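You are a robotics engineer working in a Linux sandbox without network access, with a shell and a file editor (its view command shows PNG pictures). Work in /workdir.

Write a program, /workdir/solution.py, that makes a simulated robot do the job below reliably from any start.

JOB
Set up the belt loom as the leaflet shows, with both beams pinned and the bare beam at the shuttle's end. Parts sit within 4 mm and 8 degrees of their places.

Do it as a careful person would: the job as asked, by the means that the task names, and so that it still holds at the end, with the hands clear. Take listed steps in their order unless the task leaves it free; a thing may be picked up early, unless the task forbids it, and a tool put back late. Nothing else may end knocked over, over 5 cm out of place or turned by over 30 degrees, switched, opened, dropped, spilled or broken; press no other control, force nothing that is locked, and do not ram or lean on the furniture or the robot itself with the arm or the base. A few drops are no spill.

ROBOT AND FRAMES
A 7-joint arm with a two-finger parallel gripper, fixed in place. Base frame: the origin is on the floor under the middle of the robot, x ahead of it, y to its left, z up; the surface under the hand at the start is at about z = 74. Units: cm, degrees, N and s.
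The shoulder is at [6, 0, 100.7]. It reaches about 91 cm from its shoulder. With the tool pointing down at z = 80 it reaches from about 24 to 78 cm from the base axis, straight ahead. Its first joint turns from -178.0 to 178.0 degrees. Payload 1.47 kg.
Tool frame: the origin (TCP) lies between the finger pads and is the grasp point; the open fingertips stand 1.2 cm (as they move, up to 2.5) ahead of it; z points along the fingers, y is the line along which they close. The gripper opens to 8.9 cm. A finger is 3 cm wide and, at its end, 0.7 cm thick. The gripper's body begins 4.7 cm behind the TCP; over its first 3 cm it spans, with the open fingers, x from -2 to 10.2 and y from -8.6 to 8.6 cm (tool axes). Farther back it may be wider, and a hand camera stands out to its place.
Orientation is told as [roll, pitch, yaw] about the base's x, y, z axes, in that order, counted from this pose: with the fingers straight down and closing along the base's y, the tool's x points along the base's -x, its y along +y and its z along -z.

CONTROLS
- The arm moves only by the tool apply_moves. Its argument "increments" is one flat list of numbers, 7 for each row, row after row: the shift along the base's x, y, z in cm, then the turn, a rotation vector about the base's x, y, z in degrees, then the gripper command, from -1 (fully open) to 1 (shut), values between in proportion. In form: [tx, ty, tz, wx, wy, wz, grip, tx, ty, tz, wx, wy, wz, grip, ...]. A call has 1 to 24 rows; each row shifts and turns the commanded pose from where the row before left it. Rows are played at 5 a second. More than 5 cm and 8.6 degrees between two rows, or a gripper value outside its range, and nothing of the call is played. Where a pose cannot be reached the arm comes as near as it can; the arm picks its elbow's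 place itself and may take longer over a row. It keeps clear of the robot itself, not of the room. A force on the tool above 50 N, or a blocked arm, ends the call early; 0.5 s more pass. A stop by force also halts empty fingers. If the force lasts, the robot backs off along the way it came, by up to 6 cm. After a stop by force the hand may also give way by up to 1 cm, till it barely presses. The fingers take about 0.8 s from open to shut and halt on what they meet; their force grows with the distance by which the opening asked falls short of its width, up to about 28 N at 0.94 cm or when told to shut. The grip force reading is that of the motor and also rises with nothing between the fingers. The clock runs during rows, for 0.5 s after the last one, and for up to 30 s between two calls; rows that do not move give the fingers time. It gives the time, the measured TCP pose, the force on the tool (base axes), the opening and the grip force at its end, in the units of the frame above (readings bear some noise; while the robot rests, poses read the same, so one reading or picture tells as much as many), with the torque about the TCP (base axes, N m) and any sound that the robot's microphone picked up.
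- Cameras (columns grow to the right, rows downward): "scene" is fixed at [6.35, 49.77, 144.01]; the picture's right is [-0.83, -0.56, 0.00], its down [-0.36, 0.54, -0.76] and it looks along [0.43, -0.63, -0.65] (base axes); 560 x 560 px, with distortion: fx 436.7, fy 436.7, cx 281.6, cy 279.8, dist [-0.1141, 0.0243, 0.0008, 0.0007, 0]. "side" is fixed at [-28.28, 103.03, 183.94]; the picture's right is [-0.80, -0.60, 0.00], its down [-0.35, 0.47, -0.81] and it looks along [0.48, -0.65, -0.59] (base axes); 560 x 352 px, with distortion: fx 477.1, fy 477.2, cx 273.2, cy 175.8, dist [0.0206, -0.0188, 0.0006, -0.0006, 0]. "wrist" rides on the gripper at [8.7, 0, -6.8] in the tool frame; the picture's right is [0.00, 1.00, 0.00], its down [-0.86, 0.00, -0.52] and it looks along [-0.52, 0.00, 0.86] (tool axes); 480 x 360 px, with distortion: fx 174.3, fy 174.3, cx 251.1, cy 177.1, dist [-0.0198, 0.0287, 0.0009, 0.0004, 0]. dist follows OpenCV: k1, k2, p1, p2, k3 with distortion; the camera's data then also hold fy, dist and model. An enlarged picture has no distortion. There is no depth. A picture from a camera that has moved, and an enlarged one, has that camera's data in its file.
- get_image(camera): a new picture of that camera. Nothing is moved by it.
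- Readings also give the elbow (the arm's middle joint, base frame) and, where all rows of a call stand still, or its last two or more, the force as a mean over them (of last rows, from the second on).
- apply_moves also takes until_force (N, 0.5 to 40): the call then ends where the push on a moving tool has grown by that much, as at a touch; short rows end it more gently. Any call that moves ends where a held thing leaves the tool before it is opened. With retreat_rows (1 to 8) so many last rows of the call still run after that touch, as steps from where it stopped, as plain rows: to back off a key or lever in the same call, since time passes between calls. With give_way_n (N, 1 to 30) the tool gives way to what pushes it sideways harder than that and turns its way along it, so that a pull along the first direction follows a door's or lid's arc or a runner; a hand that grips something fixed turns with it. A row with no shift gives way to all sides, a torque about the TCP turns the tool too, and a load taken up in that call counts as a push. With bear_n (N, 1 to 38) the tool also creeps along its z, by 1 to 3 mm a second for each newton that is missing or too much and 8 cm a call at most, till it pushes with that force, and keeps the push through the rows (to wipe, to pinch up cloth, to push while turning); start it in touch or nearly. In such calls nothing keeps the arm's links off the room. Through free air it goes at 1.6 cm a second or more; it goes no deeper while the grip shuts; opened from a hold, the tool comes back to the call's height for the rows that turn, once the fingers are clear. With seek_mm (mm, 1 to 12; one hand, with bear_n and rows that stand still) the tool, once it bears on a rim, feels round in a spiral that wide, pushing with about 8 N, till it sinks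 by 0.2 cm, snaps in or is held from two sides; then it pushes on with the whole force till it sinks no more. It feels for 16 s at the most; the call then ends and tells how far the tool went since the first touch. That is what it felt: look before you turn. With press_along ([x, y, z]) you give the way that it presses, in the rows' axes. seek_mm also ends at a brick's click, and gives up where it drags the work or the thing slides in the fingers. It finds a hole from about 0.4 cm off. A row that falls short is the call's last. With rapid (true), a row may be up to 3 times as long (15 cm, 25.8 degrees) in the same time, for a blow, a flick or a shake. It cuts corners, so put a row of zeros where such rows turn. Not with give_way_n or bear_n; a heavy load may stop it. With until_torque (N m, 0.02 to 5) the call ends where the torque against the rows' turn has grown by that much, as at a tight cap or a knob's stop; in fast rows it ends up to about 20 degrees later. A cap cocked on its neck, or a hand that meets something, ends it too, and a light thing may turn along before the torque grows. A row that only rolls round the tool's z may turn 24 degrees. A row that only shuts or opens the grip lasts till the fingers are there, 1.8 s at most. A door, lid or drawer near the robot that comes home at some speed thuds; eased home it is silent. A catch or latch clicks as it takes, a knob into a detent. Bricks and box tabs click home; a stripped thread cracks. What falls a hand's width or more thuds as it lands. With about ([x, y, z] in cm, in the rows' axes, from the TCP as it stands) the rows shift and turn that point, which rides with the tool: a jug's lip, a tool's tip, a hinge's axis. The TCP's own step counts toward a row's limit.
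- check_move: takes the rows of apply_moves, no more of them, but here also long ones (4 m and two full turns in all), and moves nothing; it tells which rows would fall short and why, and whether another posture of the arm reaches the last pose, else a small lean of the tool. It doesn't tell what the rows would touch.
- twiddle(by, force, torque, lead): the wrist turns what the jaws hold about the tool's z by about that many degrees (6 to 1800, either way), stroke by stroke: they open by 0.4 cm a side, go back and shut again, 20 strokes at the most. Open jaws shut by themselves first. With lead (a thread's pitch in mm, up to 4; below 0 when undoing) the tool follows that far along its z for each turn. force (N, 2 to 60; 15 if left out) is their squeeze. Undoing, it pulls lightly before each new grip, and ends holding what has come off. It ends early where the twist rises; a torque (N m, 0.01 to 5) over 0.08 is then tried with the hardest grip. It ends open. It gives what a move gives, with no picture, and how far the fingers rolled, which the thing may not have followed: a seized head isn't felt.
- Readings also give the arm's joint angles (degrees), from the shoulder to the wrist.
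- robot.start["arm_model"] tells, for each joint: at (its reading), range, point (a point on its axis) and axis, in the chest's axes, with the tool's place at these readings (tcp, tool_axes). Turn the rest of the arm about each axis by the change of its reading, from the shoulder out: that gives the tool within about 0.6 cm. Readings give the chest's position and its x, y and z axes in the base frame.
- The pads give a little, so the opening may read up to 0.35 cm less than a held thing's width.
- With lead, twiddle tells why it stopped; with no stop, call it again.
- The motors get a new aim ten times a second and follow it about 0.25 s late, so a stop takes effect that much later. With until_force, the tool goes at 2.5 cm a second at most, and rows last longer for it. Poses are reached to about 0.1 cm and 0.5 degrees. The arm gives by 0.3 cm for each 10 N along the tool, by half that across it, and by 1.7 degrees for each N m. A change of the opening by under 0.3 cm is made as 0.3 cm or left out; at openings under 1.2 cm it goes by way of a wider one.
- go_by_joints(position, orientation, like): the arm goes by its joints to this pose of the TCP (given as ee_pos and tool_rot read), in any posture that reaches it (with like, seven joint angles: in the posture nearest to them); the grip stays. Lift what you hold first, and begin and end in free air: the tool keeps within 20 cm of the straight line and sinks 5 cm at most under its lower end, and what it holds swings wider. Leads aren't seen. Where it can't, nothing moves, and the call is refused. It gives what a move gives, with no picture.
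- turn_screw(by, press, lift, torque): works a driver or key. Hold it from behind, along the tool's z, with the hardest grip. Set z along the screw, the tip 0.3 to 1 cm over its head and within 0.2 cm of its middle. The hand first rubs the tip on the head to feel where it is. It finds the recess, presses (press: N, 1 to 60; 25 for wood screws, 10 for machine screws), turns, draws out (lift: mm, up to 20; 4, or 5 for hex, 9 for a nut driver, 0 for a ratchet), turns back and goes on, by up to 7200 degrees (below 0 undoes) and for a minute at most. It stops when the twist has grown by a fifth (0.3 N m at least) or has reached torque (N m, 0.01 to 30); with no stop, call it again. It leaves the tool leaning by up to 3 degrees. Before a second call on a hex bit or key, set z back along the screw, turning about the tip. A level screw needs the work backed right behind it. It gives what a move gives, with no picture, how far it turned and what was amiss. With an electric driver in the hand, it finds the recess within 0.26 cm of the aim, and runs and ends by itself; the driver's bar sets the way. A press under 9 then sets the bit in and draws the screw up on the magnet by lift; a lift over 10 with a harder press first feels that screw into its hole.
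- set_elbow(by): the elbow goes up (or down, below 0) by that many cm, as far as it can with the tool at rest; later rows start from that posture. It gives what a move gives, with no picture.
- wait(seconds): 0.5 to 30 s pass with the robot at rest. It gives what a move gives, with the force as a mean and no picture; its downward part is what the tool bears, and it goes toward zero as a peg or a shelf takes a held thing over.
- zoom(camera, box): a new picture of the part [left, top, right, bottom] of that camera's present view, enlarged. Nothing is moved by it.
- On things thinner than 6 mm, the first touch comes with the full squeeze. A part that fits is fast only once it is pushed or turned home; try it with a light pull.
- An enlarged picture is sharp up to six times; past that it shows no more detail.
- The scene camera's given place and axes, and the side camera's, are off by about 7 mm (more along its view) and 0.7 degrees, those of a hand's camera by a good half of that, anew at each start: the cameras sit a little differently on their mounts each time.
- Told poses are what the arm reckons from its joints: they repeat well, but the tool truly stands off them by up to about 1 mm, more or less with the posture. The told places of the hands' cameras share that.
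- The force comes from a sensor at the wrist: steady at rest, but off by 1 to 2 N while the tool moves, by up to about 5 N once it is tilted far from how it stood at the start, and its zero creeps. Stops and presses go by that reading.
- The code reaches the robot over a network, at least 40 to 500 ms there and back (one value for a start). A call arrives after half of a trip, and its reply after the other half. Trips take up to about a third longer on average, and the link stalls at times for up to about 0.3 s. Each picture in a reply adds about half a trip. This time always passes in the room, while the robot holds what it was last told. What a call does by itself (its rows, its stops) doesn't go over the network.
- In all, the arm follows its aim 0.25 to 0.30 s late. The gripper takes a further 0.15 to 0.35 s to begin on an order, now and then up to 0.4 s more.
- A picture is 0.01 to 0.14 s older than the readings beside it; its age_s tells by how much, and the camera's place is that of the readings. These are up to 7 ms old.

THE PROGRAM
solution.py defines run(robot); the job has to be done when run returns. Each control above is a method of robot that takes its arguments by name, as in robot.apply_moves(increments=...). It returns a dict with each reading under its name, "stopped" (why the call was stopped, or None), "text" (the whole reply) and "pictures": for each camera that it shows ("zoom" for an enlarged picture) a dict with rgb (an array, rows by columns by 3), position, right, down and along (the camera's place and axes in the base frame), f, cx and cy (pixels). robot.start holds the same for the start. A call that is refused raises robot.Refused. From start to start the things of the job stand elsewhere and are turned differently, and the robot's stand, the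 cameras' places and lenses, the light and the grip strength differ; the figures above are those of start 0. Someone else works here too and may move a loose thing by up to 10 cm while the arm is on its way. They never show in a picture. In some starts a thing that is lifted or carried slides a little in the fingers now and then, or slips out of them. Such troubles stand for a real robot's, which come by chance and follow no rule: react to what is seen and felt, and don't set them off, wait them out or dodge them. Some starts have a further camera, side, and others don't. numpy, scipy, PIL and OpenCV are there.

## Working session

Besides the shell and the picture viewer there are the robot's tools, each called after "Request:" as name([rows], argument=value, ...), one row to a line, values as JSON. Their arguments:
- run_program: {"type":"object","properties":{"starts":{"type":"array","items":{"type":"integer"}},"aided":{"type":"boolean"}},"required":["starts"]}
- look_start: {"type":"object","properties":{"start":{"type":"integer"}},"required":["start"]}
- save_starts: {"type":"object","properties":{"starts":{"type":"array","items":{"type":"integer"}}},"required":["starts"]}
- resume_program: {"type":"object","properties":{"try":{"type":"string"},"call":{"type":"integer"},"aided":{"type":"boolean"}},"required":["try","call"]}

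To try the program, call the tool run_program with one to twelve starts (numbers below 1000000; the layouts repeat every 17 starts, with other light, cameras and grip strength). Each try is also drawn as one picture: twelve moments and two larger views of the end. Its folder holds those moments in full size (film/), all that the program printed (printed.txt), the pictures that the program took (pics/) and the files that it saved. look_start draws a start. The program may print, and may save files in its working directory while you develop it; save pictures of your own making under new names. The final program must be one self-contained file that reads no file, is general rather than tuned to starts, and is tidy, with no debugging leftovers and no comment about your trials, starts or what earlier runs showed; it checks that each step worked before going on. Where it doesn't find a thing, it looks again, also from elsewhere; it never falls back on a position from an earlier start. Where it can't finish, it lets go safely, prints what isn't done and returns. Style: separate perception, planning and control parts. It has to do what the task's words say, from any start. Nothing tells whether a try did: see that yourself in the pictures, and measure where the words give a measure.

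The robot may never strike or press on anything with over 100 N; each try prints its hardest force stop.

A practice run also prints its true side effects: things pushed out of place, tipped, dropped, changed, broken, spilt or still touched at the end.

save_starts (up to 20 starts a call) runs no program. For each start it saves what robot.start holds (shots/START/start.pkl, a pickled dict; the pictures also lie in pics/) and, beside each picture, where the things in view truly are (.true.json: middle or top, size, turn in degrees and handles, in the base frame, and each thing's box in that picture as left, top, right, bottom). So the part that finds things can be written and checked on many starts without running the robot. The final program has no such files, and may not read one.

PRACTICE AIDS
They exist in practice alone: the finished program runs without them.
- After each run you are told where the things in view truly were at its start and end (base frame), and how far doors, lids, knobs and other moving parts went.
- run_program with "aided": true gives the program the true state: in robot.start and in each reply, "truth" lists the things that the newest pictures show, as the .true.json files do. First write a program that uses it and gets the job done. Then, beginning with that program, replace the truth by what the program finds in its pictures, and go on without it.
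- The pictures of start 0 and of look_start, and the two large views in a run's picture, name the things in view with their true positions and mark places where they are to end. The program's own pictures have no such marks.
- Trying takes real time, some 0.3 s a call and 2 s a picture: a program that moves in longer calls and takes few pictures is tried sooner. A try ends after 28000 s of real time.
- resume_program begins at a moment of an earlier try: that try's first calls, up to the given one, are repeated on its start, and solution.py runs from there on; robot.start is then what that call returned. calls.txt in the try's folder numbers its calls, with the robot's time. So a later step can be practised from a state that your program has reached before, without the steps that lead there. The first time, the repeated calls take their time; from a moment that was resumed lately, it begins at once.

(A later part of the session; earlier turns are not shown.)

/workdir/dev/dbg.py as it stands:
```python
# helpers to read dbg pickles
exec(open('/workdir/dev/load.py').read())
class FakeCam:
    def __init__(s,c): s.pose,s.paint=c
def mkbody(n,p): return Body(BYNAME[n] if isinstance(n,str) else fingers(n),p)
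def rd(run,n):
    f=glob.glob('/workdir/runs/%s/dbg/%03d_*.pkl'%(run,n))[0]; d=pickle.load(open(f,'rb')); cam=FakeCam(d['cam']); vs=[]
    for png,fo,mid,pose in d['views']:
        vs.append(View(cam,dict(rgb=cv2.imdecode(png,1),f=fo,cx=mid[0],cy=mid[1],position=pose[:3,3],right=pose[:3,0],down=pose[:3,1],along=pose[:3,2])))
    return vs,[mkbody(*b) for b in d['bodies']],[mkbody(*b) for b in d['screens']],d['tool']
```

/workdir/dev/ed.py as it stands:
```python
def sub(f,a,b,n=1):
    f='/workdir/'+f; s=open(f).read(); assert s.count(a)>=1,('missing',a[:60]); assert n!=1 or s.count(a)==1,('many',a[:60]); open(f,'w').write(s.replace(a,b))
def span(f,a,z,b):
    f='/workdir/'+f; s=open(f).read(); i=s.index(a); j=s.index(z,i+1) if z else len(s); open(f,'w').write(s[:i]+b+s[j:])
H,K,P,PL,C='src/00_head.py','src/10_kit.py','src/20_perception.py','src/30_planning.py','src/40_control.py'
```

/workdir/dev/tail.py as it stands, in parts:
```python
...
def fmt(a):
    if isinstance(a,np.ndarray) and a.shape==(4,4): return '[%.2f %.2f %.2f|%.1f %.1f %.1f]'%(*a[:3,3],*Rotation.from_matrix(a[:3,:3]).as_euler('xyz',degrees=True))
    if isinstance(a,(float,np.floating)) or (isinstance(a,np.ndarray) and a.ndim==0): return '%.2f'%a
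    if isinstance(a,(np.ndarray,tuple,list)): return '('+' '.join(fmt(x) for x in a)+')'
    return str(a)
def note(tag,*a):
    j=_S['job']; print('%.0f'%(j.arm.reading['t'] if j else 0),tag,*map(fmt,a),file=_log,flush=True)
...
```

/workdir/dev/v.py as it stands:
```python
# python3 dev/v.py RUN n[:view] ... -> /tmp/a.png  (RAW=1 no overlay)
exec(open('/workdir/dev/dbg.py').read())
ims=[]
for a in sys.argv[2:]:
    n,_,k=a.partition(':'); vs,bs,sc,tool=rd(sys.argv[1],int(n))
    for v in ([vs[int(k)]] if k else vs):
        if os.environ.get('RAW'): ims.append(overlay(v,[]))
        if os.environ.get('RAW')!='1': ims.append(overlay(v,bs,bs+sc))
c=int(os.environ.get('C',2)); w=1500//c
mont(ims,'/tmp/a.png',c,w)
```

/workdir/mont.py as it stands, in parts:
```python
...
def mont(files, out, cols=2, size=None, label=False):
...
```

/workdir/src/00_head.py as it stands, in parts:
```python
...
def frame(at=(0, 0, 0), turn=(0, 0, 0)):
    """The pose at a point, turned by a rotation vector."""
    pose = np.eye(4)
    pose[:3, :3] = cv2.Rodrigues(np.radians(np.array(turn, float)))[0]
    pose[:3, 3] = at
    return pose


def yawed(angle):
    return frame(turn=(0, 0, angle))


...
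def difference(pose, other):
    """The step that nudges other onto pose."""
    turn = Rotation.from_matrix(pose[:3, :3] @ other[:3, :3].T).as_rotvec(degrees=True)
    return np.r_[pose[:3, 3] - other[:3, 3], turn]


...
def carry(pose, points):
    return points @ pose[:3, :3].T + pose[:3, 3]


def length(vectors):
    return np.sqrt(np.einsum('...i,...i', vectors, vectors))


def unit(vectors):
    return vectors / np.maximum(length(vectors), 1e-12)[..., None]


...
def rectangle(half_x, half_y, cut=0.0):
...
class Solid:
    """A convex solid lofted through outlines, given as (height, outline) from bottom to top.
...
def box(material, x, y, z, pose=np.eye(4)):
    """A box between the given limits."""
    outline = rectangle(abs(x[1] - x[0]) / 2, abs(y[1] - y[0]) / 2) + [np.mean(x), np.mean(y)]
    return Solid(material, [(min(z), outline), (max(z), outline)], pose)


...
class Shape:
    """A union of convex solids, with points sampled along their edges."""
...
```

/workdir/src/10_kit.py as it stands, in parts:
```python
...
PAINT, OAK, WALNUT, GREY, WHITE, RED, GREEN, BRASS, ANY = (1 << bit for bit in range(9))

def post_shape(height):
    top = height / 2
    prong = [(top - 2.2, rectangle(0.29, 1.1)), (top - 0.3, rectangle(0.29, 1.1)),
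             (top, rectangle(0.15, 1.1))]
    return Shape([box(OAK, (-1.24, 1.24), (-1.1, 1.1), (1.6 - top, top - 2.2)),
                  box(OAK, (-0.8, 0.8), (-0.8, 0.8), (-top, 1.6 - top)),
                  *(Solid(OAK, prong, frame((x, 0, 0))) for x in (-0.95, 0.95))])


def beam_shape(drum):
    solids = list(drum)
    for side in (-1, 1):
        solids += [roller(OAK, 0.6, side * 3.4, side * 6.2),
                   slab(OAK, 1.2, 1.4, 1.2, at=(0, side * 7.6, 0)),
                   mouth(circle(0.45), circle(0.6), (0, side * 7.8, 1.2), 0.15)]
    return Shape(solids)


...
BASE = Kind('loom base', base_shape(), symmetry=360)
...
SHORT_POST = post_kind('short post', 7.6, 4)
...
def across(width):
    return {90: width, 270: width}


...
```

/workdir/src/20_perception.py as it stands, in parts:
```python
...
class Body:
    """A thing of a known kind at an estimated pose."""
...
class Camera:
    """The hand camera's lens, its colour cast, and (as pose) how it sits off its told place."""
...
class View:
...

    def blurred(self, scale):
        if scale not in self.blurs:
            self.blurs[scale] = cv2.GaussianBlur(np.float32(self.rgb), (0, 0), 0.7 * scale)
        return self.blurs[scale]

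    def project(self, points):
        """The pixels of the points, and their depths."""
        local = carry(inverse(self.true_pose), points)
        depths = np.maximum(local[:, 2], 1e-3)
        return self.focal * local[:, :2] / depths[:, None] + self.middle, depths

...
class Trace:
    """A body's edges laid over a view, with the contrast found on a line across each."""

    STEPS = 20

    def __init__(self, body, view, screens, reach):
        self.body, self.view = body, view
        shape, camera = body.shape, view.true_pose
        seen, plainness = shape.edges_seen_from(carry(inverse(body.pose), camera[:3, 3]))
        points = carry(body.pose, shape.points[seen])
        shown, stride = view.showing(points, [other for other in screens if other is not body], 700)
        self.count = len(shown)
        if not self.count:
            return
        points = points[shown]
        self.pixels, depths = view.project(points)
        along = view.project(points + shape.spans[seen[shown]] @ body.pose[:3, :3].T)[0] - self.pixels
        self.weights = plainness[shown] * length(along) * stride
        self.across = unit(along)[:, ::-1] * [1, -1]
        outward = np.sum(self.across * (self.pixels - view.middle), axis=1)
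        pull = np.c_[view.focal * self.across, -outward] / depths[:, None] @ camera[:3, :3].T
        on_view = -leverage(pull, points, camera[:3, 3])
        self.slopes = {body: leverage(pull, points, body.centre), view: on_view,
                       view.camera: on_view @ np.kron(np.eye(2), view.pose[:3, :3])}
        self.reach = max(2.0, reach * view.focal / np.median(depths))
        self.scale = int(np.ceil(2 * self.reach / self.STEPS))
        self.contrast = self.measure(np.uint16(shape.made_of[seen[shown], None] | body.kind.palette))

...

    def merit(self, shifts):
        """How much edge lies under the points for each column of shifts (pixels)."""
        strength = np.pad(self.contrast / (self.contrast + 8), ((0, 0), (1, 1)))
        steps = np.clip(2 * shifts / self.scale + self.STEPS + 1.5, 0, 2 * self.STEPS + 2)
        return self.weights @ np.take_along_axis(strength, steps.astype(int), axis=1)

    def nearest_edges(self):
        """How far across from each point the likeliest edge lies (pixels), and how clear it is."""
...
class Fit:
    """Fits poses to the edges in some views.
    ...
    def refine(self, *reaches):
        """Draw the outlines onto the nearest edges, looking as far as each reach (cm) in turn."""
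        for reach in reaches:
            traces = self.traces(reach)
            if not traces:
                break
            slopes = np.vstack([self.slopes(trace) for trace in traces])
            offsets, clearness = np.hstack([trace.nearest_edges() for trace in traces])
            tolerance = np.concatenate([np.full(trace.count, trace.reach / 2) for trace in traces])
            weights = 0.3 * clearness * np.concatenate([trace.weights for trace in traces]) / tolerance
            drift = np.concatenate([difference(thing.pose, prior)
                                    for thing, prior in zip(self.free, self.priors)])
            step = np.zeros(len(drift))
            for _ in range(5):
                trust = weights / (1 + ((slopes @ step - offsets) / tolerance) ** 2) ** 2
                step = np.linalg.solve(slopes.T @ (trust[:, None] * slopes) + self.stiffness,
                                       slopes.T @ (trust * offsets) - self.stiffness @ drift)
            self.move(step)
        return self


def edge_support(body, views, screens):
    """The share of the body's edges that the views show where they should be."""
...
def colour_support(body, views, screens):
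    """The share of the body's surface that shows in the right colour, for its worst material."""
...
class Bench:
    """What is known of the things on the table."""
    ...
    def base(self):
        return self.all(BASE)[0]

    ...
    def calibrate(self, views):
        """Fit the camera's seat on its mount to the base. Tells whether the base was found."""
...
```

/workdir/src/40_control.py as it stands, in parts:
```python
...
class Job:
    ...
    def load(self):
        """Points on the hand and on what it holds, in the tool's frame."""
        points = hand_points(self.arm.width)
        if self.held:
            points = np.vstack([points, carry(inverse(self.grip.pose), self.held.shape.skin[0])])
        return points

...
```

```bash
cd /workdir && sed -n '345,366p' runs/007_start26/log.txt | cut -c1-150; RAW=1 C=3 python3 dev/v.py 007_start26 $(sed -n '345,360p' runs/007_start26/log.txt | grep -a "show.*inspect" | awk '{print $3}') 33:0 34:0
```

```text
294 stopped stopped in row 5: the force on the tool changed by as much as was asked; the commanded pose now lies on the row's line, as far along as th
294 lowered (-0.01 0.01 1.34 0.33 -0.01 -0.03) (0.90 0.50 -0.60) (0.01 0.04 0.07)
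294 base (-0.00 -0.03 -0.01 0.02 -0.01 0.01) 0.58
294 held 0.10 (0.03 0.00 0.01 0.11 0.55 0.08) 0.30
294 held 0.40 (0.07 -0.00 -0.10 -0.60 -2.96 0.22) 0.27
294 held 0.80 (0.06 0.01 0.05 0.02 2.76 0.01) 0.29
294 SETBACK the short post cannot be made out between the fingers
320 show 35 survey
320 ==== plan short post 0.00 [31.08 -10.38 82.40|-179.7 0.1 -20.3] [31.09 -10.43 81.04|-180.0 0.0 -20.3] 2.00 2.00 True
330 guess short post [30.53 -10.17 79.92|-1.1 -1.6 159.1] 0.32
330 guess short post [31.23 -10.26 80.12|-1.3 -0.0 -116.5] 0.12
330 guess short post [31.08 -10.44 80.29|180.0 0.5 159.7] 0.42
330 guess short post [30.56 -10.32 80.10|177.9 1.3 -109.9] 0.23
330 inspect short post [31.08 -10.44 80.29|180.0 0.5 159.7] (-0.00 -0.07 0.09 168.52 -62.37 0.54) 0.42
330 show 36 inspect
330 SETBACK the short post lies otherwise than it seemed
355 guess short post [31.09 -10.34 78.80|-0.2 0.0 160.1] 0.57
355 spot short post 0.66 1 [31.09 -10.34 78.80|-0.2 0.0 160.1] 0.57
355 found short post [31.09 -10.34 78.80|-0.2 0.0 160.1] 0.57
355 show 37 survey
355 ==== plan tall post 0.00 [58.10 17.19 85.12|-179.9 0.1 97.3] [49.43 -6.98 85.04|-180.0 0.0 -20.3] 2.00 2.00 True
365 guess tall post [58.11 17.20 80.93|0.1 -0.1 -82.4] 0.62
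```

View /tmp/a.png

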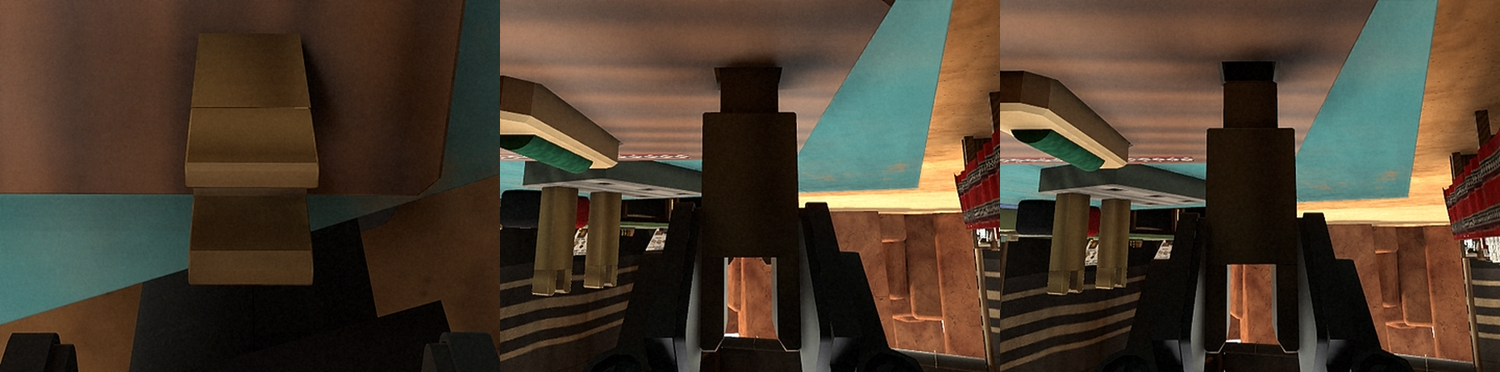

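```bash
cd /workdir && cat > /tmp/x.py <<'E'
exec(open('/workdir/dev/dbg.py').read())
ims=[]
for run,n in [('007_start26',33),('007_start0',8),('007_start0',15),('007_start0',20),('007_start0',24),('007_start0',36),('007_start26',8),('007_start26',36)]:
    vs,bs,sc,tool=rd(run,n); v=vs[0]; b=bs[-1]
    top=b.shape.corners[:,2].max()*np.sign(b.pose[2,2])
    px=v.project(carry(b.pose,np.array([[x,y,top] for x in(-1.3,1.3) for y in (-1.1,1.1)])))[0]
    c=px.mean(0); r=85
    im=np.uint8(255*(v.rgb/255.)**.55)
    ims.append(Image.fromarray(im).crop((int(c[0]-r),int(c[1]-r),int(c[0]+r),int(c[1]+r))))
mont(ims,'/tmp/a.png',4,375)
E
python3 /tmp/x.py
```

```text
(no output)
```

View /tmp/a.png

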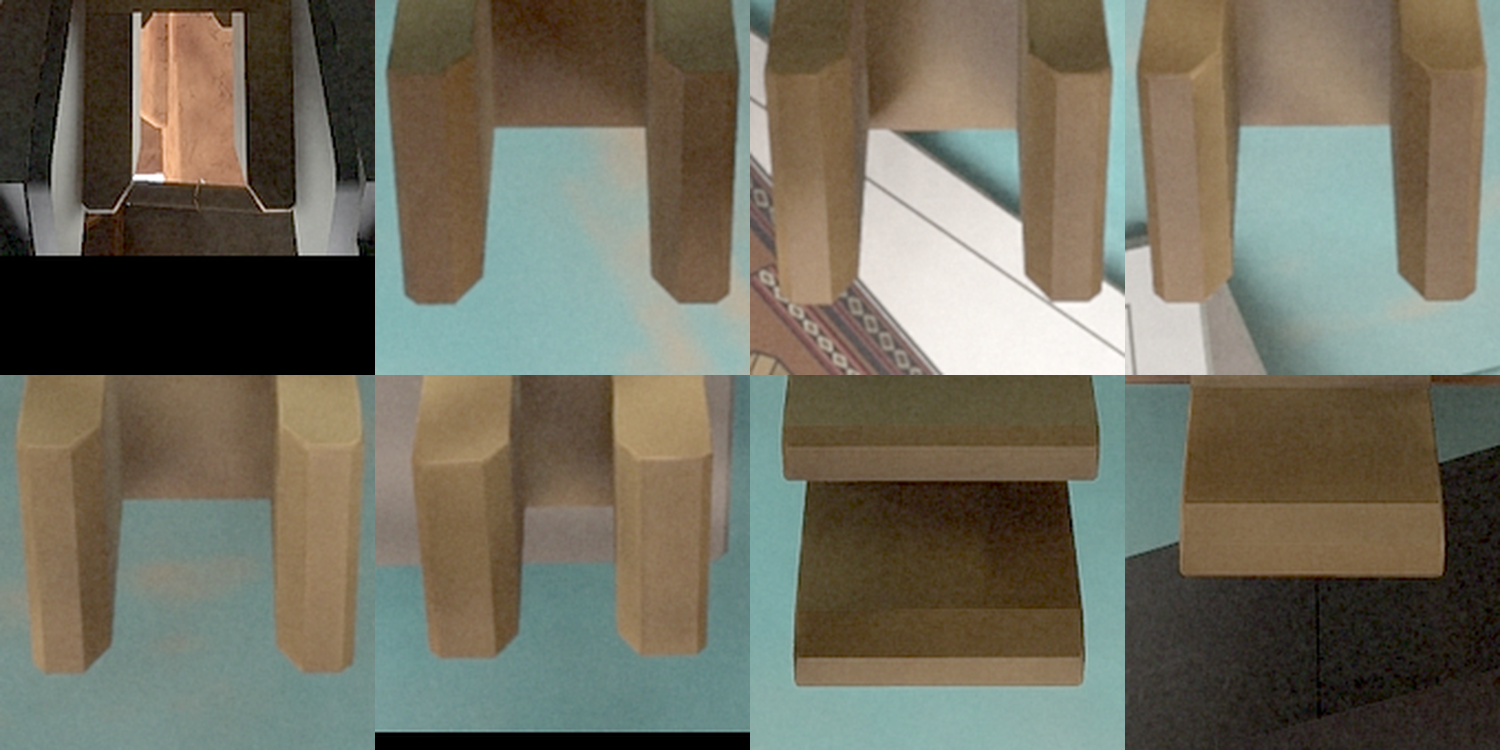

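```bash
cd /workdir && cp -r src /tmp/src_ctx2 && cat > /tmp/e.py <<'E'
exec(open('dev/ed.py').read())
sub(P,"cv2.GaussianBlur(np.float32(self.rgb), (0, 0), 0.7 * scale)","cv2.GaussianBlur(22 * np.sqrt(np.float32(self.rgb) + 12), (0, 0), 0.7 * scale)")
sub(P,"""    def blurred(self, scale):
""","""    def blurred(self, scale):
        \"\"\"The picture smoothed, with its shadows brightened.\"\"\"
""")
span(P,"        self.reach = max(2.0, reach","    def merit",'''        self.gain = view.focal / np.median(depths)
        self.reach = max(2.0, reach * self.gain)
        self.scale = int(np.ceil(2 * self.reach / self.STEPS))
        breadth = np.clip(length(along), 3 * self.scale, 8 + 3 * self.scale)
        palette = ANY if self.gain > self.CLOSE and reach < 0.2 else body.kind.palette
        self.contrast = self.measure(unit(along) * breadth[:, None], shape.made_of[seen[shown]] | palette)

    def measure(self, breadth, palette):
        """The change of colour at each step across, where one of the palette's colours is near."""
        offsets = np.arange(-self.STEPS - 2, self.STEPS + 3) * self.scale / 2
        lines = self.pixels[:, None] + offsets[:, None] * self.across[:, None]
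        colours = np.mean([cv2.remap(self.view.blurred(self.scale), np.float32(lines + share * breadth[:, None]),
                                     None, cv2.INTER_LINEAR, borderMode=cv2.BORDER_REPLICATE)
                           for share in np.linspace(-0.5, 0.5, 5 if self.gain > self.CLOSE else 3)], axis=0)
        own = cv2.remap(self.view.materials, np.float32(lines), None, cv2.INTER_NEAREST) & np.uint16(palette[:, None])
        near = cv2.dilate(own, np.ones((1, 17), np.uint8))[:, 2:-2] > 0
        return near * length(colours[:, 4:] - colours[:, :-4]) / 2

    def precision(self):
        """The weight of each point in a fit: two centimetres of edge count as one measurement."""
        return self.weights / (2 * self.gain) / ((0.015 * self.gain) ** 2 + (self.reach / 6) ** 2)

''')
sub(P,"    STEPS = 20\n","    STEPS = 20\n    CLOSE = 22\n")
sub(P,"weights = 0.3 * clearness * np.concatenate([trace.weights for trace in traces]) / tolerance","weights = clearness * np.concatenate([trace.precision() for trace in traces])")
span(K,"def post_shape","def beam_shape",'''def post_shape(height):
    top, prong = height / 2, rectangle(0.29, 1.1)
    outlines = [(top - 2.2, prong), (top - 0.3, prong), (top, rectangle(0.16, 1.1) + [0.05, 0])]
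    return Shape([box(OAK, (-1.24, 1.24), (-1.1, 1.1), (1.6 - top, top - 2.2)),
                  box(OAK, (-0.8, 0.8), (-0.8, 0.8), (-top, 1.6 - top)),
                  *(Solid(OAK, outlines, yawed(side) @ frame((0.95, 0, 0))) for side in (0, 180))])


''')
E
python3 /tmp/e.py; cat > dev/t4.py <<'E'
# refit recorded inspect views with weak priors
exec(open('/workdir/dev/dbg.py').read())
for run in sys.argv[1:]:
  for f in sorted(glob.glob('/workdir/runs/%s/dbg/*_inspect.pkl'%run)):
    n=int(f.split('/')[-1][:3]); vs,bs,sc,tool=rd(run,n); b=bs[0]
    if os.environ.get('K','') not in b.kind.name: continue
    p=b.pose
    Fit(vs,{b:(.5,.5,.5,3,3,3)},sc).refine(.25,.15,.1,.06,.04,.04)
    print(n,b.kind.name,fmt(b.pose),fmt(difference(b.pose,p)[:3]),'%.2f %.2f'%(edge_support(b,vs,sc),colour_support(b,vs,sc)))
E
K=post python3 dev/t4.py 007_start0 007_start26
```

```text
7 short post [43.85 20.31 77.81|0.8 0.0 -23.2] (0.01 0.02 -0.05) 0.68 0.76
8 short post [43.85 20.28 77.83|1.0 0.1 -23.2] (0.01 0.03 -0.06) 0.69 0.70
13 short post [62.18 -9.28 78.92|0.9 -0.1 -6.3] (-0.00 0.04 -0.06) 0.66 0.77
14 short post [69.90 -2.72 77.84|0.8 0.1 -49.7] (0.04 0.03 -0.11) 0.75 0.79
15 short post [69.89 -2.72 77.83|0.8 0.1 -49.6] (0.05 0.04 -0.13) 0.75 0.79
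18 short post [61.06 -18.85 78.86|0.1 0.1 -6.3] (0.00 0.06 -0.14) 0.67 0.75
19 short post [69.03 25.51 77.82|-0.8 -0.1 71.8] (0.05 -0.02 -0.12) 0.78 0.93
20 short post [69.02 25.50 77.82|-0.9 -0.1 71.8] (0.06 -0.02 -0.12) 0.77 0.92
23 short post [62.67 26.90 77.88|0.7 0.1 82.7] (-0.06 0.01 -0.14) 0.69 0.99
24 short post [62.61 26.89 77.83|0.9 0.1 82.6] (-0.12 0.02 -0.24) 0.70 0.96
29 short post [34.29 -15.69 79.03|0.4 0.3 174.1] (-0.01 -0.01 -0.05) 0.68 0.97
30 tall post [61.30 10.05 80.79|-0.0 0.3 -89.7] (-0.00 0.04 -0.15) 0.70 0.98
31 tall post [61.26 10.01 80.73|-0.1 -1.0 -89.5] (0.01 0.15 -0.11) 0.65 0.98
34 tall post [51.24 -8.01 80.86|-0.1 0.1 -6.3] (0.02 -0.00 -0.02) 0.65 0.99
35 tall post [61.37 4.02 80.95|-0.6 -0.1 -90.2] (-0.02 -0.00 -0.04) 0.56 0.99
36 tall post [61.43 3.98 81.02|-0.6 -0.1 -89.6] (-0.01 -0.00 -0.00) 0.57 0.99
7 short post [67.38 12.33 77.78|-0.0 0.4 -124.6] (0.02 0.03 -0.05) 0.85 0.84
8 short post [67.39 12.31 77.79|-0.0 0.2 -124.5] (0.03 0.04 -0.13) 0.90 0.75
13 short post [59.76 -10.79 78.79|-0.0 -0.3 -19.8] (0.04 -0.01 -0.02) 0.78 0.93
14 short post [48.70 35.14 77.82|-0.7 -0.0 -150.0] (-0.03 0.07 -0.18) 0.76 0.94
15 short post [48.71 35.14 77.82|-0.8 -0.0 -149.9] (-0.05 0.09 -0.19) 0.76 0.90
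18 short post [56.34 -19.80 78.84|-0.4 -0.0 159.6] (0.02 0.05 -0.10) 0.73 0.83
19 short post [67.44 25.56 77.83|-0.0 0.4 -48.1] (0.02 -0.02 0.05) 0.78 0.89
20 short post [67.45 25.56 77.82|-0.1 0.3 -48.1] (-0.01 0.01 -0.03) 0.81 0.87
23 short post [34.41 -1.38 78.75|-0.1 -0.1 -20.1] (-0.08 0.03 -0.14) 0.85 0.99
24 short post [62.70 32.02 75.10|88.5 0.1 164.3] (-0.01 -0.03 -0.03) 0.74 0.95
25 short post [62.65 31.95 75.08|89.3 0.1 164.3] (-0.02 -0.08 -0.07) 0.72 0.94
28 short post [53.41 38.99 75.19|88.4 -0.1 -89.9] (0.01 -0.01 -0.01) 0.75 0.95
29 short post [53.47 38.94 75.19|88.3 0.6 -90.1] (-0.00 -0.00 0.01) 0.83 0.95
30 short post [53.45 38.97 75.10|88.8 0.1 -90.1] (0.01 -0.00 -0.03) 0.84 0.94
36 short post [31.09 -10.44 80.30|180.0 0.4 159.8] (0.01 -0.00 0.01) 0.52 0.84
38 tall post [58.12 17.14 80.79|0.1 -0.0 -82.3] (0.01 -0.06 -0.14) 0.70 0.99
39 tall post [58.11 17.17 80.83|0.0 -0.3 -82.4] (0.00 -0.04 -0.09) 0.73 0.99
50 tall post [49.49 -6.96 80.96|-0.1 1.0 159.9] (0.02 0.00 -0.03) 0.61 0.96
51 tall post [58.83 11.24 80.83|0.0 0.2 -82.4] (-0.01 0.02 -0.08) 0.68 0.96
52 tall post [58.87 11.21 80.83|-0.0 0.4 -82.2] (-0.01 0.01 -0.13) 0.71 0.94
```

```bash
cd /workdir && cat > /tmp/x.py <<'E'
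exec(open('/workdir/dev/dbg.py').read())
data=[rd('007_start0',n) for n in (8,15,20,24,18)]+[rd('007_start26',n) for n in (8,15,20,23,30,25)]
def shp(p,height=7.6):
    inn,out,hy,ch,bx,by,sl=p; top=height/2
    pr=lambda a,b,y: rectangle((b-a)/2,y)+[(a+b)/2,0]
    o=[(top-2.2,pr(sl,bx,by)),(top-ch,pr(sl,bx,by)),(top,pr(sl+inn,bx-out,by-hy))]
    return Shape([box(OAK,(-bx,bx),(-by,by),(1.6-top,top-2.2)),box(OAK,(-.8,.8),(-.8,.8),(-top,1.6-top)),*(Solid(OAK,o,yawed(s)) for s in (0,180))])
def score(p,v=0):
    s=shp(p); t=0
    for vs,bs,sc,tool in data:
        b=Body(SHORT_POST,bs[0].pose); b.shape=s; sc=sc[-1:]+[x for x in sc if x.kind is BASE]
        Fit(vs[:1],{b:(.5,.5,.5,3,3,3)},sc).refine(.15,.1,.06,.04,.04)
        tr=Trace(b,vs[0],sc,.04); o,c=tr.nearest_edges(); e=tr.weights@(c*np.exp(-o**2/.6))/tr.weights.sum(); t+=e
        if v: print(fmt(b.pose),'%.2f'%e); bs[0].pose=b.pose
    return t/len(data)
p=np.array([.18,.08,.0,.3,1.24,1.1,.66]); score(p,1); best=score(p)
for st in (.04,.02,.01):
    for i in range(7):
        for d in (st,-st):
            while True:
                q=p.copy(); q[i]+=d; s=score(q)
                if s>best: best,p=s,q
                else: break
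    print(p,best)
score(p,1)
E
time python3 /tmp/x.py | tail -14
```

```text
[0.18 0.08 0.   0.3  1.24 1.1  0.66] 0.5891882130890088
[0.2  0.08 0.   0.3  1.26 1.12 0.66] 0.6667326586740937
[0.21 0.08 0.01 0.3  1.26 1.12 0.66] 0.6707333819339986
[43.89 20.36 77.68|0.6 0.1 -23.1] 0.54
[69.97 -2.65 77.66|0.4 0.1 -49.7] 0.62
[69.12 25.47 77.66|-0.5 -0.1 71.8] 0.65
[62.51 26.91 77.67|0.4 -0.0 82.6] 0.55
[61.08 -18.70 78.63|-0.1 0.0 -6.3] 0.59
[67.44 12.39 77.65|-0.0 -0.3 -124.6] 0.84
[48.66 35.23 77.67|-0.4 -0.1 -149.9] 0.66
[67.35 25.65 77.64|-0.1 -0.3 -47.8] 0.79
[34.37 -1.37 78.61|-0.0 -1.0 -20.3] 0.67
[53.47 38.97 74.97|90.0 0.1 -90.1] 0.79
[62.62 31.87 74.97|89.7 0.0 164.2] 0.68
real	0m13.637s
user	0m13.538s
sys	0m0.100s
```

```bash
cd /workdir && python3 - <<'E'
s=open('/tmp/x.py').read()
s=s.replace("inn,out,hy,ch,bx,by,sl=p; top=height/2","inn,out,hy,ch,by,sl,dt,ds,dh,ten=p; bx=1.24; top=height/2")
s=s.replace("top-2.2","top-2.2+ds").replace("1.6-top","1.6-top+dh").replace("(top-ch,","(top+dt-ch,").replace("(top,pr","(top+dt,pr").replace("(-.8,.8)","(-ten,ten)")
s=s.replace("[.18,.08,.0,.3,1.24,1.1,.66]","[.2,.08,.0,.3,1.1,.65,0,0,0,.8]").replace("range(7)","range(10)")
open('/tmp/x.py','w').write(s)
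E
time python3 /tmp/x.py | tail -14
```

```text
[ 0.2   0.08  0.    0.3   1.1   0.65 -0.04  0.    0.08  0.8 ] 0.6651990100595542
[ 0.2   0.08  0.    0.3   1.1   0.65 -0.04  0.    0.06  0.8 ] 0.6653228581705661
[ 0.2   0.09  0.01  0.29  1.1   0.65 -0.03  0.    0.06  0.8 ] 0.6738603486426856
[43.83 20.24 77.88|0.5 0.1 -23.1] 0.53
[69.85 -2.74 77.88|0.5 0.1 -49.7] 0.62
[68.98 25.52 77.88|-0.5 -0.2 71.8] 0.66
[62.66 26.89 77.88|0.5 0.0 82.6] 0.57
[61.06 -18.84 78.88|0.2 0.0 -6.4] 0.59
[67.36 12.27 77.86|-0.0 -0.1 -124.6] 0.83
[48.74 35.10 77.87|-0.4 -0.0 -150.0] 0.73
[67.46 25.54 77.83|-0.1 -0.1 -47.9] 0.77
[34.49 -1.41 78.86|-0.0 -0.5 -20.3] 0.67
[53.44 38.97 75.14|87.9 0.1 -90.1] 0.74
[62.66 31.99 75.15|89.9 -0.0 164.3] 0.70
real	0m17.913s
user	0m17.848s
sys	0m0.064s
```

```bash
cd /workdir && python3 - <<'E'
exec(open('dev/ed.py').read())
sub(K,"rectangle(0.16, 1.1) + [0.05, 0]","rectangle(0.15, 1.1) + [0.055, 0]")
E
cat dev/t1.py
```

```text
exec(open('/workdir/dev/load.py').read())
for n in sys.argv[1:]:
    d=pickle.load(open(f'/workdir/runs/006_start{n}/d3.pkl','rb')); st=pickle.load(open(f'/workdir/runs/006_start{n}/start.pkl','rb'))
    th=list({(t['name'],tuple(t['centre'])):t for s in d for t in s['truth']}.values())
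    cam=Camera('wrist',st['pictures']['wrist']); views=[View(cam,s['pic']) for s in d if s['cam']=='wrist']; cam.balance(views)
    t0=time.time(); vol=Volume(views); t1=time.time()
    base=find(BASE,1,vol.guesses(BASE,[]),views,[])[0]
    base.pose=frame(base.centre*(1,1,0)+75.3*UP,(0,0,np.degrees(np.arctan2(base.pose[1,0],base.pose[0,0]))))
    Fit(views,{base:(1,1,.02,.02,.02,3),cam:(.3,.3,.3,.3,.3,.3)}).refine(1.5,1,.7,.5,.3,.2,.1)
    print(n,end=' ');note('cam',n,'cam',cam.pose,'base',base.pose,t1-t0,time.time()-t1)
    vol=Volume(views); known=[]; out=[]
    for k in KINDS:
        res=find(k,k.count+int(os.environ.get('X',0)),vol.guesses(k,[b for b in known if b.kind in STANDS]),views,known); res=[(b.support,b) for b in res]
        if len(res)<k.count: out.append(k.name+' MISSING')
        for i,(r,b) in enumerate(res):
            if i>=k.count: out.append('(%.2f)'%r); continue
            known.append(b); vol.explain(b)
            ts=[t for t in th if t['name'].endswith(k.name)]; e=''
            if ts and (k is not LEAFLET or r<.6):
                t=min(ts,key=lambda t:length(b.centre-t['centre'])); m=k.mismatch(b.pose,frame(t['centre'],(0,0,t['yaw'])))
                e=' ERR %.2f %.1f t%d'%(*m,t['tilt']) if m[0]>.25 or (m[1]>3 and not t['tilt']) else ''
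            out.append('%s %.2f%s'%(k.name[:5] if i==0 else '',r,e))
    print(' '.join(out),'%.0fs'%(time.time()-t0))
    if os.environ.get('P'): mont([overlay(views[i],known,z=2) for i in eval(os.environ['P'])],'/tmp/a.png',2,0)
```

```bash
cd /workdir && python3 - <<'E'
exec(open('dev/ed.py').read())
sub('dev/t1.py',"Camera('wrist',st['pictures']['wrist'])","Camera(st['pictures']['wrist'],np.eye(4))")
span('dev/t1.py',"    t0=time.time(); vol","    print(n,end","    t0=time.time(); bn=Bench(); bn.calibrate(views)\n")
sub('dev/t1.py',";note('cam',n,'cam',cam.pose,'base',base.pose,t1-t0,time.time()-t1)","")
E
(X=1 python3 dev/t1.py 1 19 20 24 26 > /tmp/o1 & X=1 python3 dev/t1.py 27 30 31 32 33 > /tmp/o2; wait; cat /tmp/o1 /tmp/o2)
```

```text
1 loom  0.68 leafl 0.84 (0.35) post  0.60 (0.32) pin r 0.69 (0.28) red w 0.64 (0.00) bare  0.68 (0.31) shutt 0.47 (0.00) heddl 0.70 (0.34) tall  0.66  0.65 (0.36) short 0.67  0.64  0.61  0.60 (0.41) pin 0.67  0.62 (0.13) 55s
19 loom  0.74 leafl 0.71 (0.42) post  0.55 (0.32) pin r 0.72 (0.21) red w 0.75 (0.06) bare  0.75 (0.37) shutt 0.66 (0.03) heddl 0.75 (0.27) tall  0.72  0.69 (0.38) short 0.73  0.70  0.69  0.69 (0.49) pin 0.82  0.74 (0.20) 43s
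20 loom  0.71 leafl 0.79 (0.30) post  0.58 (0.30) pin r 0.60 (0.25) red w 0.74 (0.01) bare  0.73 (0.20) shutt 0.59 (0.00) heddl 0.73 (0.35) tall  0.74  0.72 (0.38) short 0.73  0.72  0.70  0.68 (0.53) pin 0.77  0.77 (0.11) 47s
24 loom  0.77 leafl 0.80 (0.44) post  0.63 (0.37) pin r 0.65 (0.36) red w 0.77 (0.00) bare  0.75 (0.32) shutt 0.64 (0.09) heddl 0.74 (0.35) tall  0.73  0.72 (0.47) short 0.75  0.73  0.69  0.67 (0.50) pin 0.71  0.69 (0.22) 42s
26 loom  0.77 leafl 0.83 (0.43) post  0.59 (0.34) pin r 0.74 (0.22) red w 0.79 (0.00) bare  0.75 (0.28) shutt 0.71 (0.00) heddl 0.75 (0.48) tall  0.74  0.69 (0.44) short 0.84  0.78  0.78  0.72 (0.40) pin 0.83  0.72 (0.24) 54s
27 loom  0.70 leafl 0.81 (0.30) post  0.61 (0.31) pin r 0.70 (0.33) red w 0.66 (0.00) bare  0.72 (0.22) shutt 0.51 (0.06) heddl 0.73 ERR 0.40 0.5 t0 (0.33) tall  0.68  0.64 (0.55) short 0.81  0.66  0.64  0.63 (0.41) pin 0.74  0.59 (0.26) 42s
30 loom  0.75 leafl 0.82 (0.39) post  0.61 (0.34) pin r 0.75 (0.28) red w 0.75 (0.02) bare  0.75 (0.26) shutt 0.63 (0.00) heddl 0.77 (0.32) tall  0.72  0.69 (0.39) short 0.76  0.75  0.71  0.68 (0.36) pin 0.82  0.77 (0.23) 43s
31 loom  0.68 leafl 0.71 (0.25) post  0.54 (0.32) pin r 0.67 (0.23) red w 0.59 (0.00) bare  0.65 (0.22) shutt 0.41 (0.00) heddl 0.71 ERR 0.38 0.3 t0 (0.22) tall  0.63  0.56 (0.36) short 0.67  0.60  0.57  0.48 ERR 17.95 23.0 t90 (0.45) pin 0.61  0.59 (0.01) 56s
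32 loom  0.72 leafl 0.79 (0.36) post  0.59 (0.30) pin r 0.61 (0.33) red w 0.64 (0.00) bare  0.66 (0.30) shutt 0.45 (0.00) heddl 0.72 (0.37) tall  0.68  0.66 (0.40) short 0.66  0.64  0.60  0.55 ERR 0.13 6.0 t0 (0.37) pin 0.65  0.64 (0.21) 41s
33 loom  0.73 leafl 0.70 (0.43) post  0.58 (0.33) pin r 0.65 (0.27) red w 0.69 (0.00) bare  0.72 (0.28) shutt 0.54 (0.00) heddl 0.72 ERR 0.44 0.6 t0 (0.29) tall  0.70  0.68 (0.37) short 0.70  0.64  0.63 ERR 0.23 5.0 t0  0.51 ERR 13.01 32.9 t0 (0.48) pin 0.65  0.55 (0.26) 42s
```

```bash
cd /workdir && (V=spot python3 dev/t1.py 31 | grep "spot short" > /tmp/o1 & V=spot python3 dev/t1.py 33 | grep "spot short" > /tmp/o2; wait; cat /tmp/o1 /tmp/o2); python3 - <<'E'
import pickle
for n in (31,33):
    d=pickle.load(open(f'/workdir/runs/006_start{n}/d3.pkl','rb'))
    th=list({(t['name'],tuple(t['centre'])):t for s in d for t in s['truth']}.values())
    print([(t['name'],*t['centre'],t['yaw'],t['tilt']) for t in th])
E
```

```text
spot short post 0.87 6 [34.66 34.52 77.91|0.1 -0.0 -14.8] 0.60
spot short post 0.82 8 [45.67 17.23 75.37|-21.9 89.7 -175.8] 0.67
spot short post 0.81 6 [54.20 50.85 77.83|0.3 0.3 -76.9] 0.57
spot short post 0.50 5 [31.39 19.72 77.84|0.3 -0.1 20.8] 0.45
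spot short post 0.50 6 [60.70 20.20 80.49|0.0 0.3 16.7] 0.28
spot short post 0.42 6 [60.83 25.17 80.52|0.0 -0.1 -177.0] 0.48
spot short post 0.41 8 [45.52 -23.13 74.79|89.5 0.1 -87.4] 0.33
spot short post 0.89 6 [50.40 42.37 77.82|-0.0 0.0 -50.6] 0.70
spot short post 0.85 6 [74.31 17.53 77.84|0.6 0.0 -113.3] 0.64
spot short post 0.70 6 [76.91 27.75 77.89|-0.0 -0.3 -13.0] 0.63
spot short post 0.47 8 [63.96 27.39 80.40|0.1 0.2 -155.1] 0.51
spot short post 0.44 7 [72.86 -4.17 77.88|0.5 0.2 -108.6] 0.48
spot short post 0.44 6 [62.85 30.26 80.41|-0.1 0.1 42.4] 0.35
spot short post 0.41 8 [54.98 -25.31 75.23|-9.0 89.7 -91.8] 0.37
[('loom base', 46.7, -1.3, 75.3, -173.0, 0), ('short post', 54.1, 50.9, 77.8, -77.0, 0), ('short post', 31.4, 19.8, 77.8, -159.0, 0), ('short post', 45.6, 17.3, 75.2, 26.0, 90), ('short post', 34.6, 34.6, 77.8, -13.0, 0), ('tall post', 60.8, 24.7, 80.8, -87.0, 0), ('tall post', 61.0, 18.7, 80.8, -87.0, 0), ('red warp beam', 46.8, -17.6, 75.2, -94.0, 0), ('bare beam', 46.6, -23.3, 75.2, -86.0, 0), ('heddle rod', 49.2, -33.8, 77.9, -122.0, 0), ('brass pin', 44.5, -35.6, 78.9, -122.0, 0), ('brass pin', 49.7, -38.8, 78.9, -122.0, 0), ('weaving shuttle', 42.2, 21.7, 75.2, -87.0, 0), ('pin rack', 48.4, -35.1, 75.8, -122.0, 0), ('leaflet', 78.1, 0.1, 87.3, -87.0, 0), ('post rack', 57.8, 24.6, 75.3, -87.0, 0), ('black yarn cake', 82.0, 48.0, 77.0, -90.0, 0), ('cream yarn cake', 81.0, -45.0, 77.0, -90.0, 0)]
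[('loom base', 57.6, -0.4, 75.3, -82.0, 0), ('short post', 50.3, 42.3, 77.8, -51.0, 0), ('short post', 72.7, -4.2, 77.8, -108.0, 0), ('short post', 74.1, 17.5, 77.8, 67.0, 0), ('short post', 76.7, 27.7, 77.8, 172.0, 0), ('tall post', 63.4, 28.8, 80.8, -91.0, 0), ('tall post', 63.3, 22.8, 80.8, -91.0, 0), ('red warp beam', 62.1, -22.1, 75.2, -91.0, 0), ('bare beam', 55.9, -27.8, 75.2, -84.0, 0), ('heddle rod', 54.1, -36.4, 77.9, -80.0, 0), ('brass pin', 51.9, -40.9, 78.9, -80.0, 0), ('brass pin', 57.7, -39.8, 78.9, -80.0, 0), ('weaving shuttle', 41.6, 22.9, 75.2, 117.0, 0), ('pin rack', 54.3, -37.9, 75.8, -80.0, 0), ('post rack', 60.4, 28.9, 75.3, -91.0, 0), ('leaflet', 88.8, -5.4, 87.3, -93.0, 0)]
```

```bash
cd /workdir && grep " base " runs/007_start0/log.txt | awk '$1>400' | cut -c1-150; python3 dev/v.py 007_start0 56 47
```

```text
403 base (-0.04 -0.01 -0.05 -0.02 -0.05 0.03) 0.78
405 base (0.02 -0.02 0.02 -0.01 0.00 -0.01) 0.79
413 base (-0.01 0.02 -0.05 0.00 0.00 0.01) 0.73
433 base (-0.01 0.06 -0.02 0.02 0.02 0.00) 0.75
435 base (0.03 -0.01 0.03 0.01 0.02 0.13) 0.75
452 base (-0.02 -0.01 -0.03 -0.00 0.02 -0.01) 0.75
470 base (-0.04 -0.02 0.04 -0.01 -0.03 -0.10) 0.63
472 base (0.31 -0.03 -0.02 0.00 0.00 -0.03) 0.65
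486 base (-0.32 -0.01 0.06 0.00 0.01 -0.04) 0.60
```

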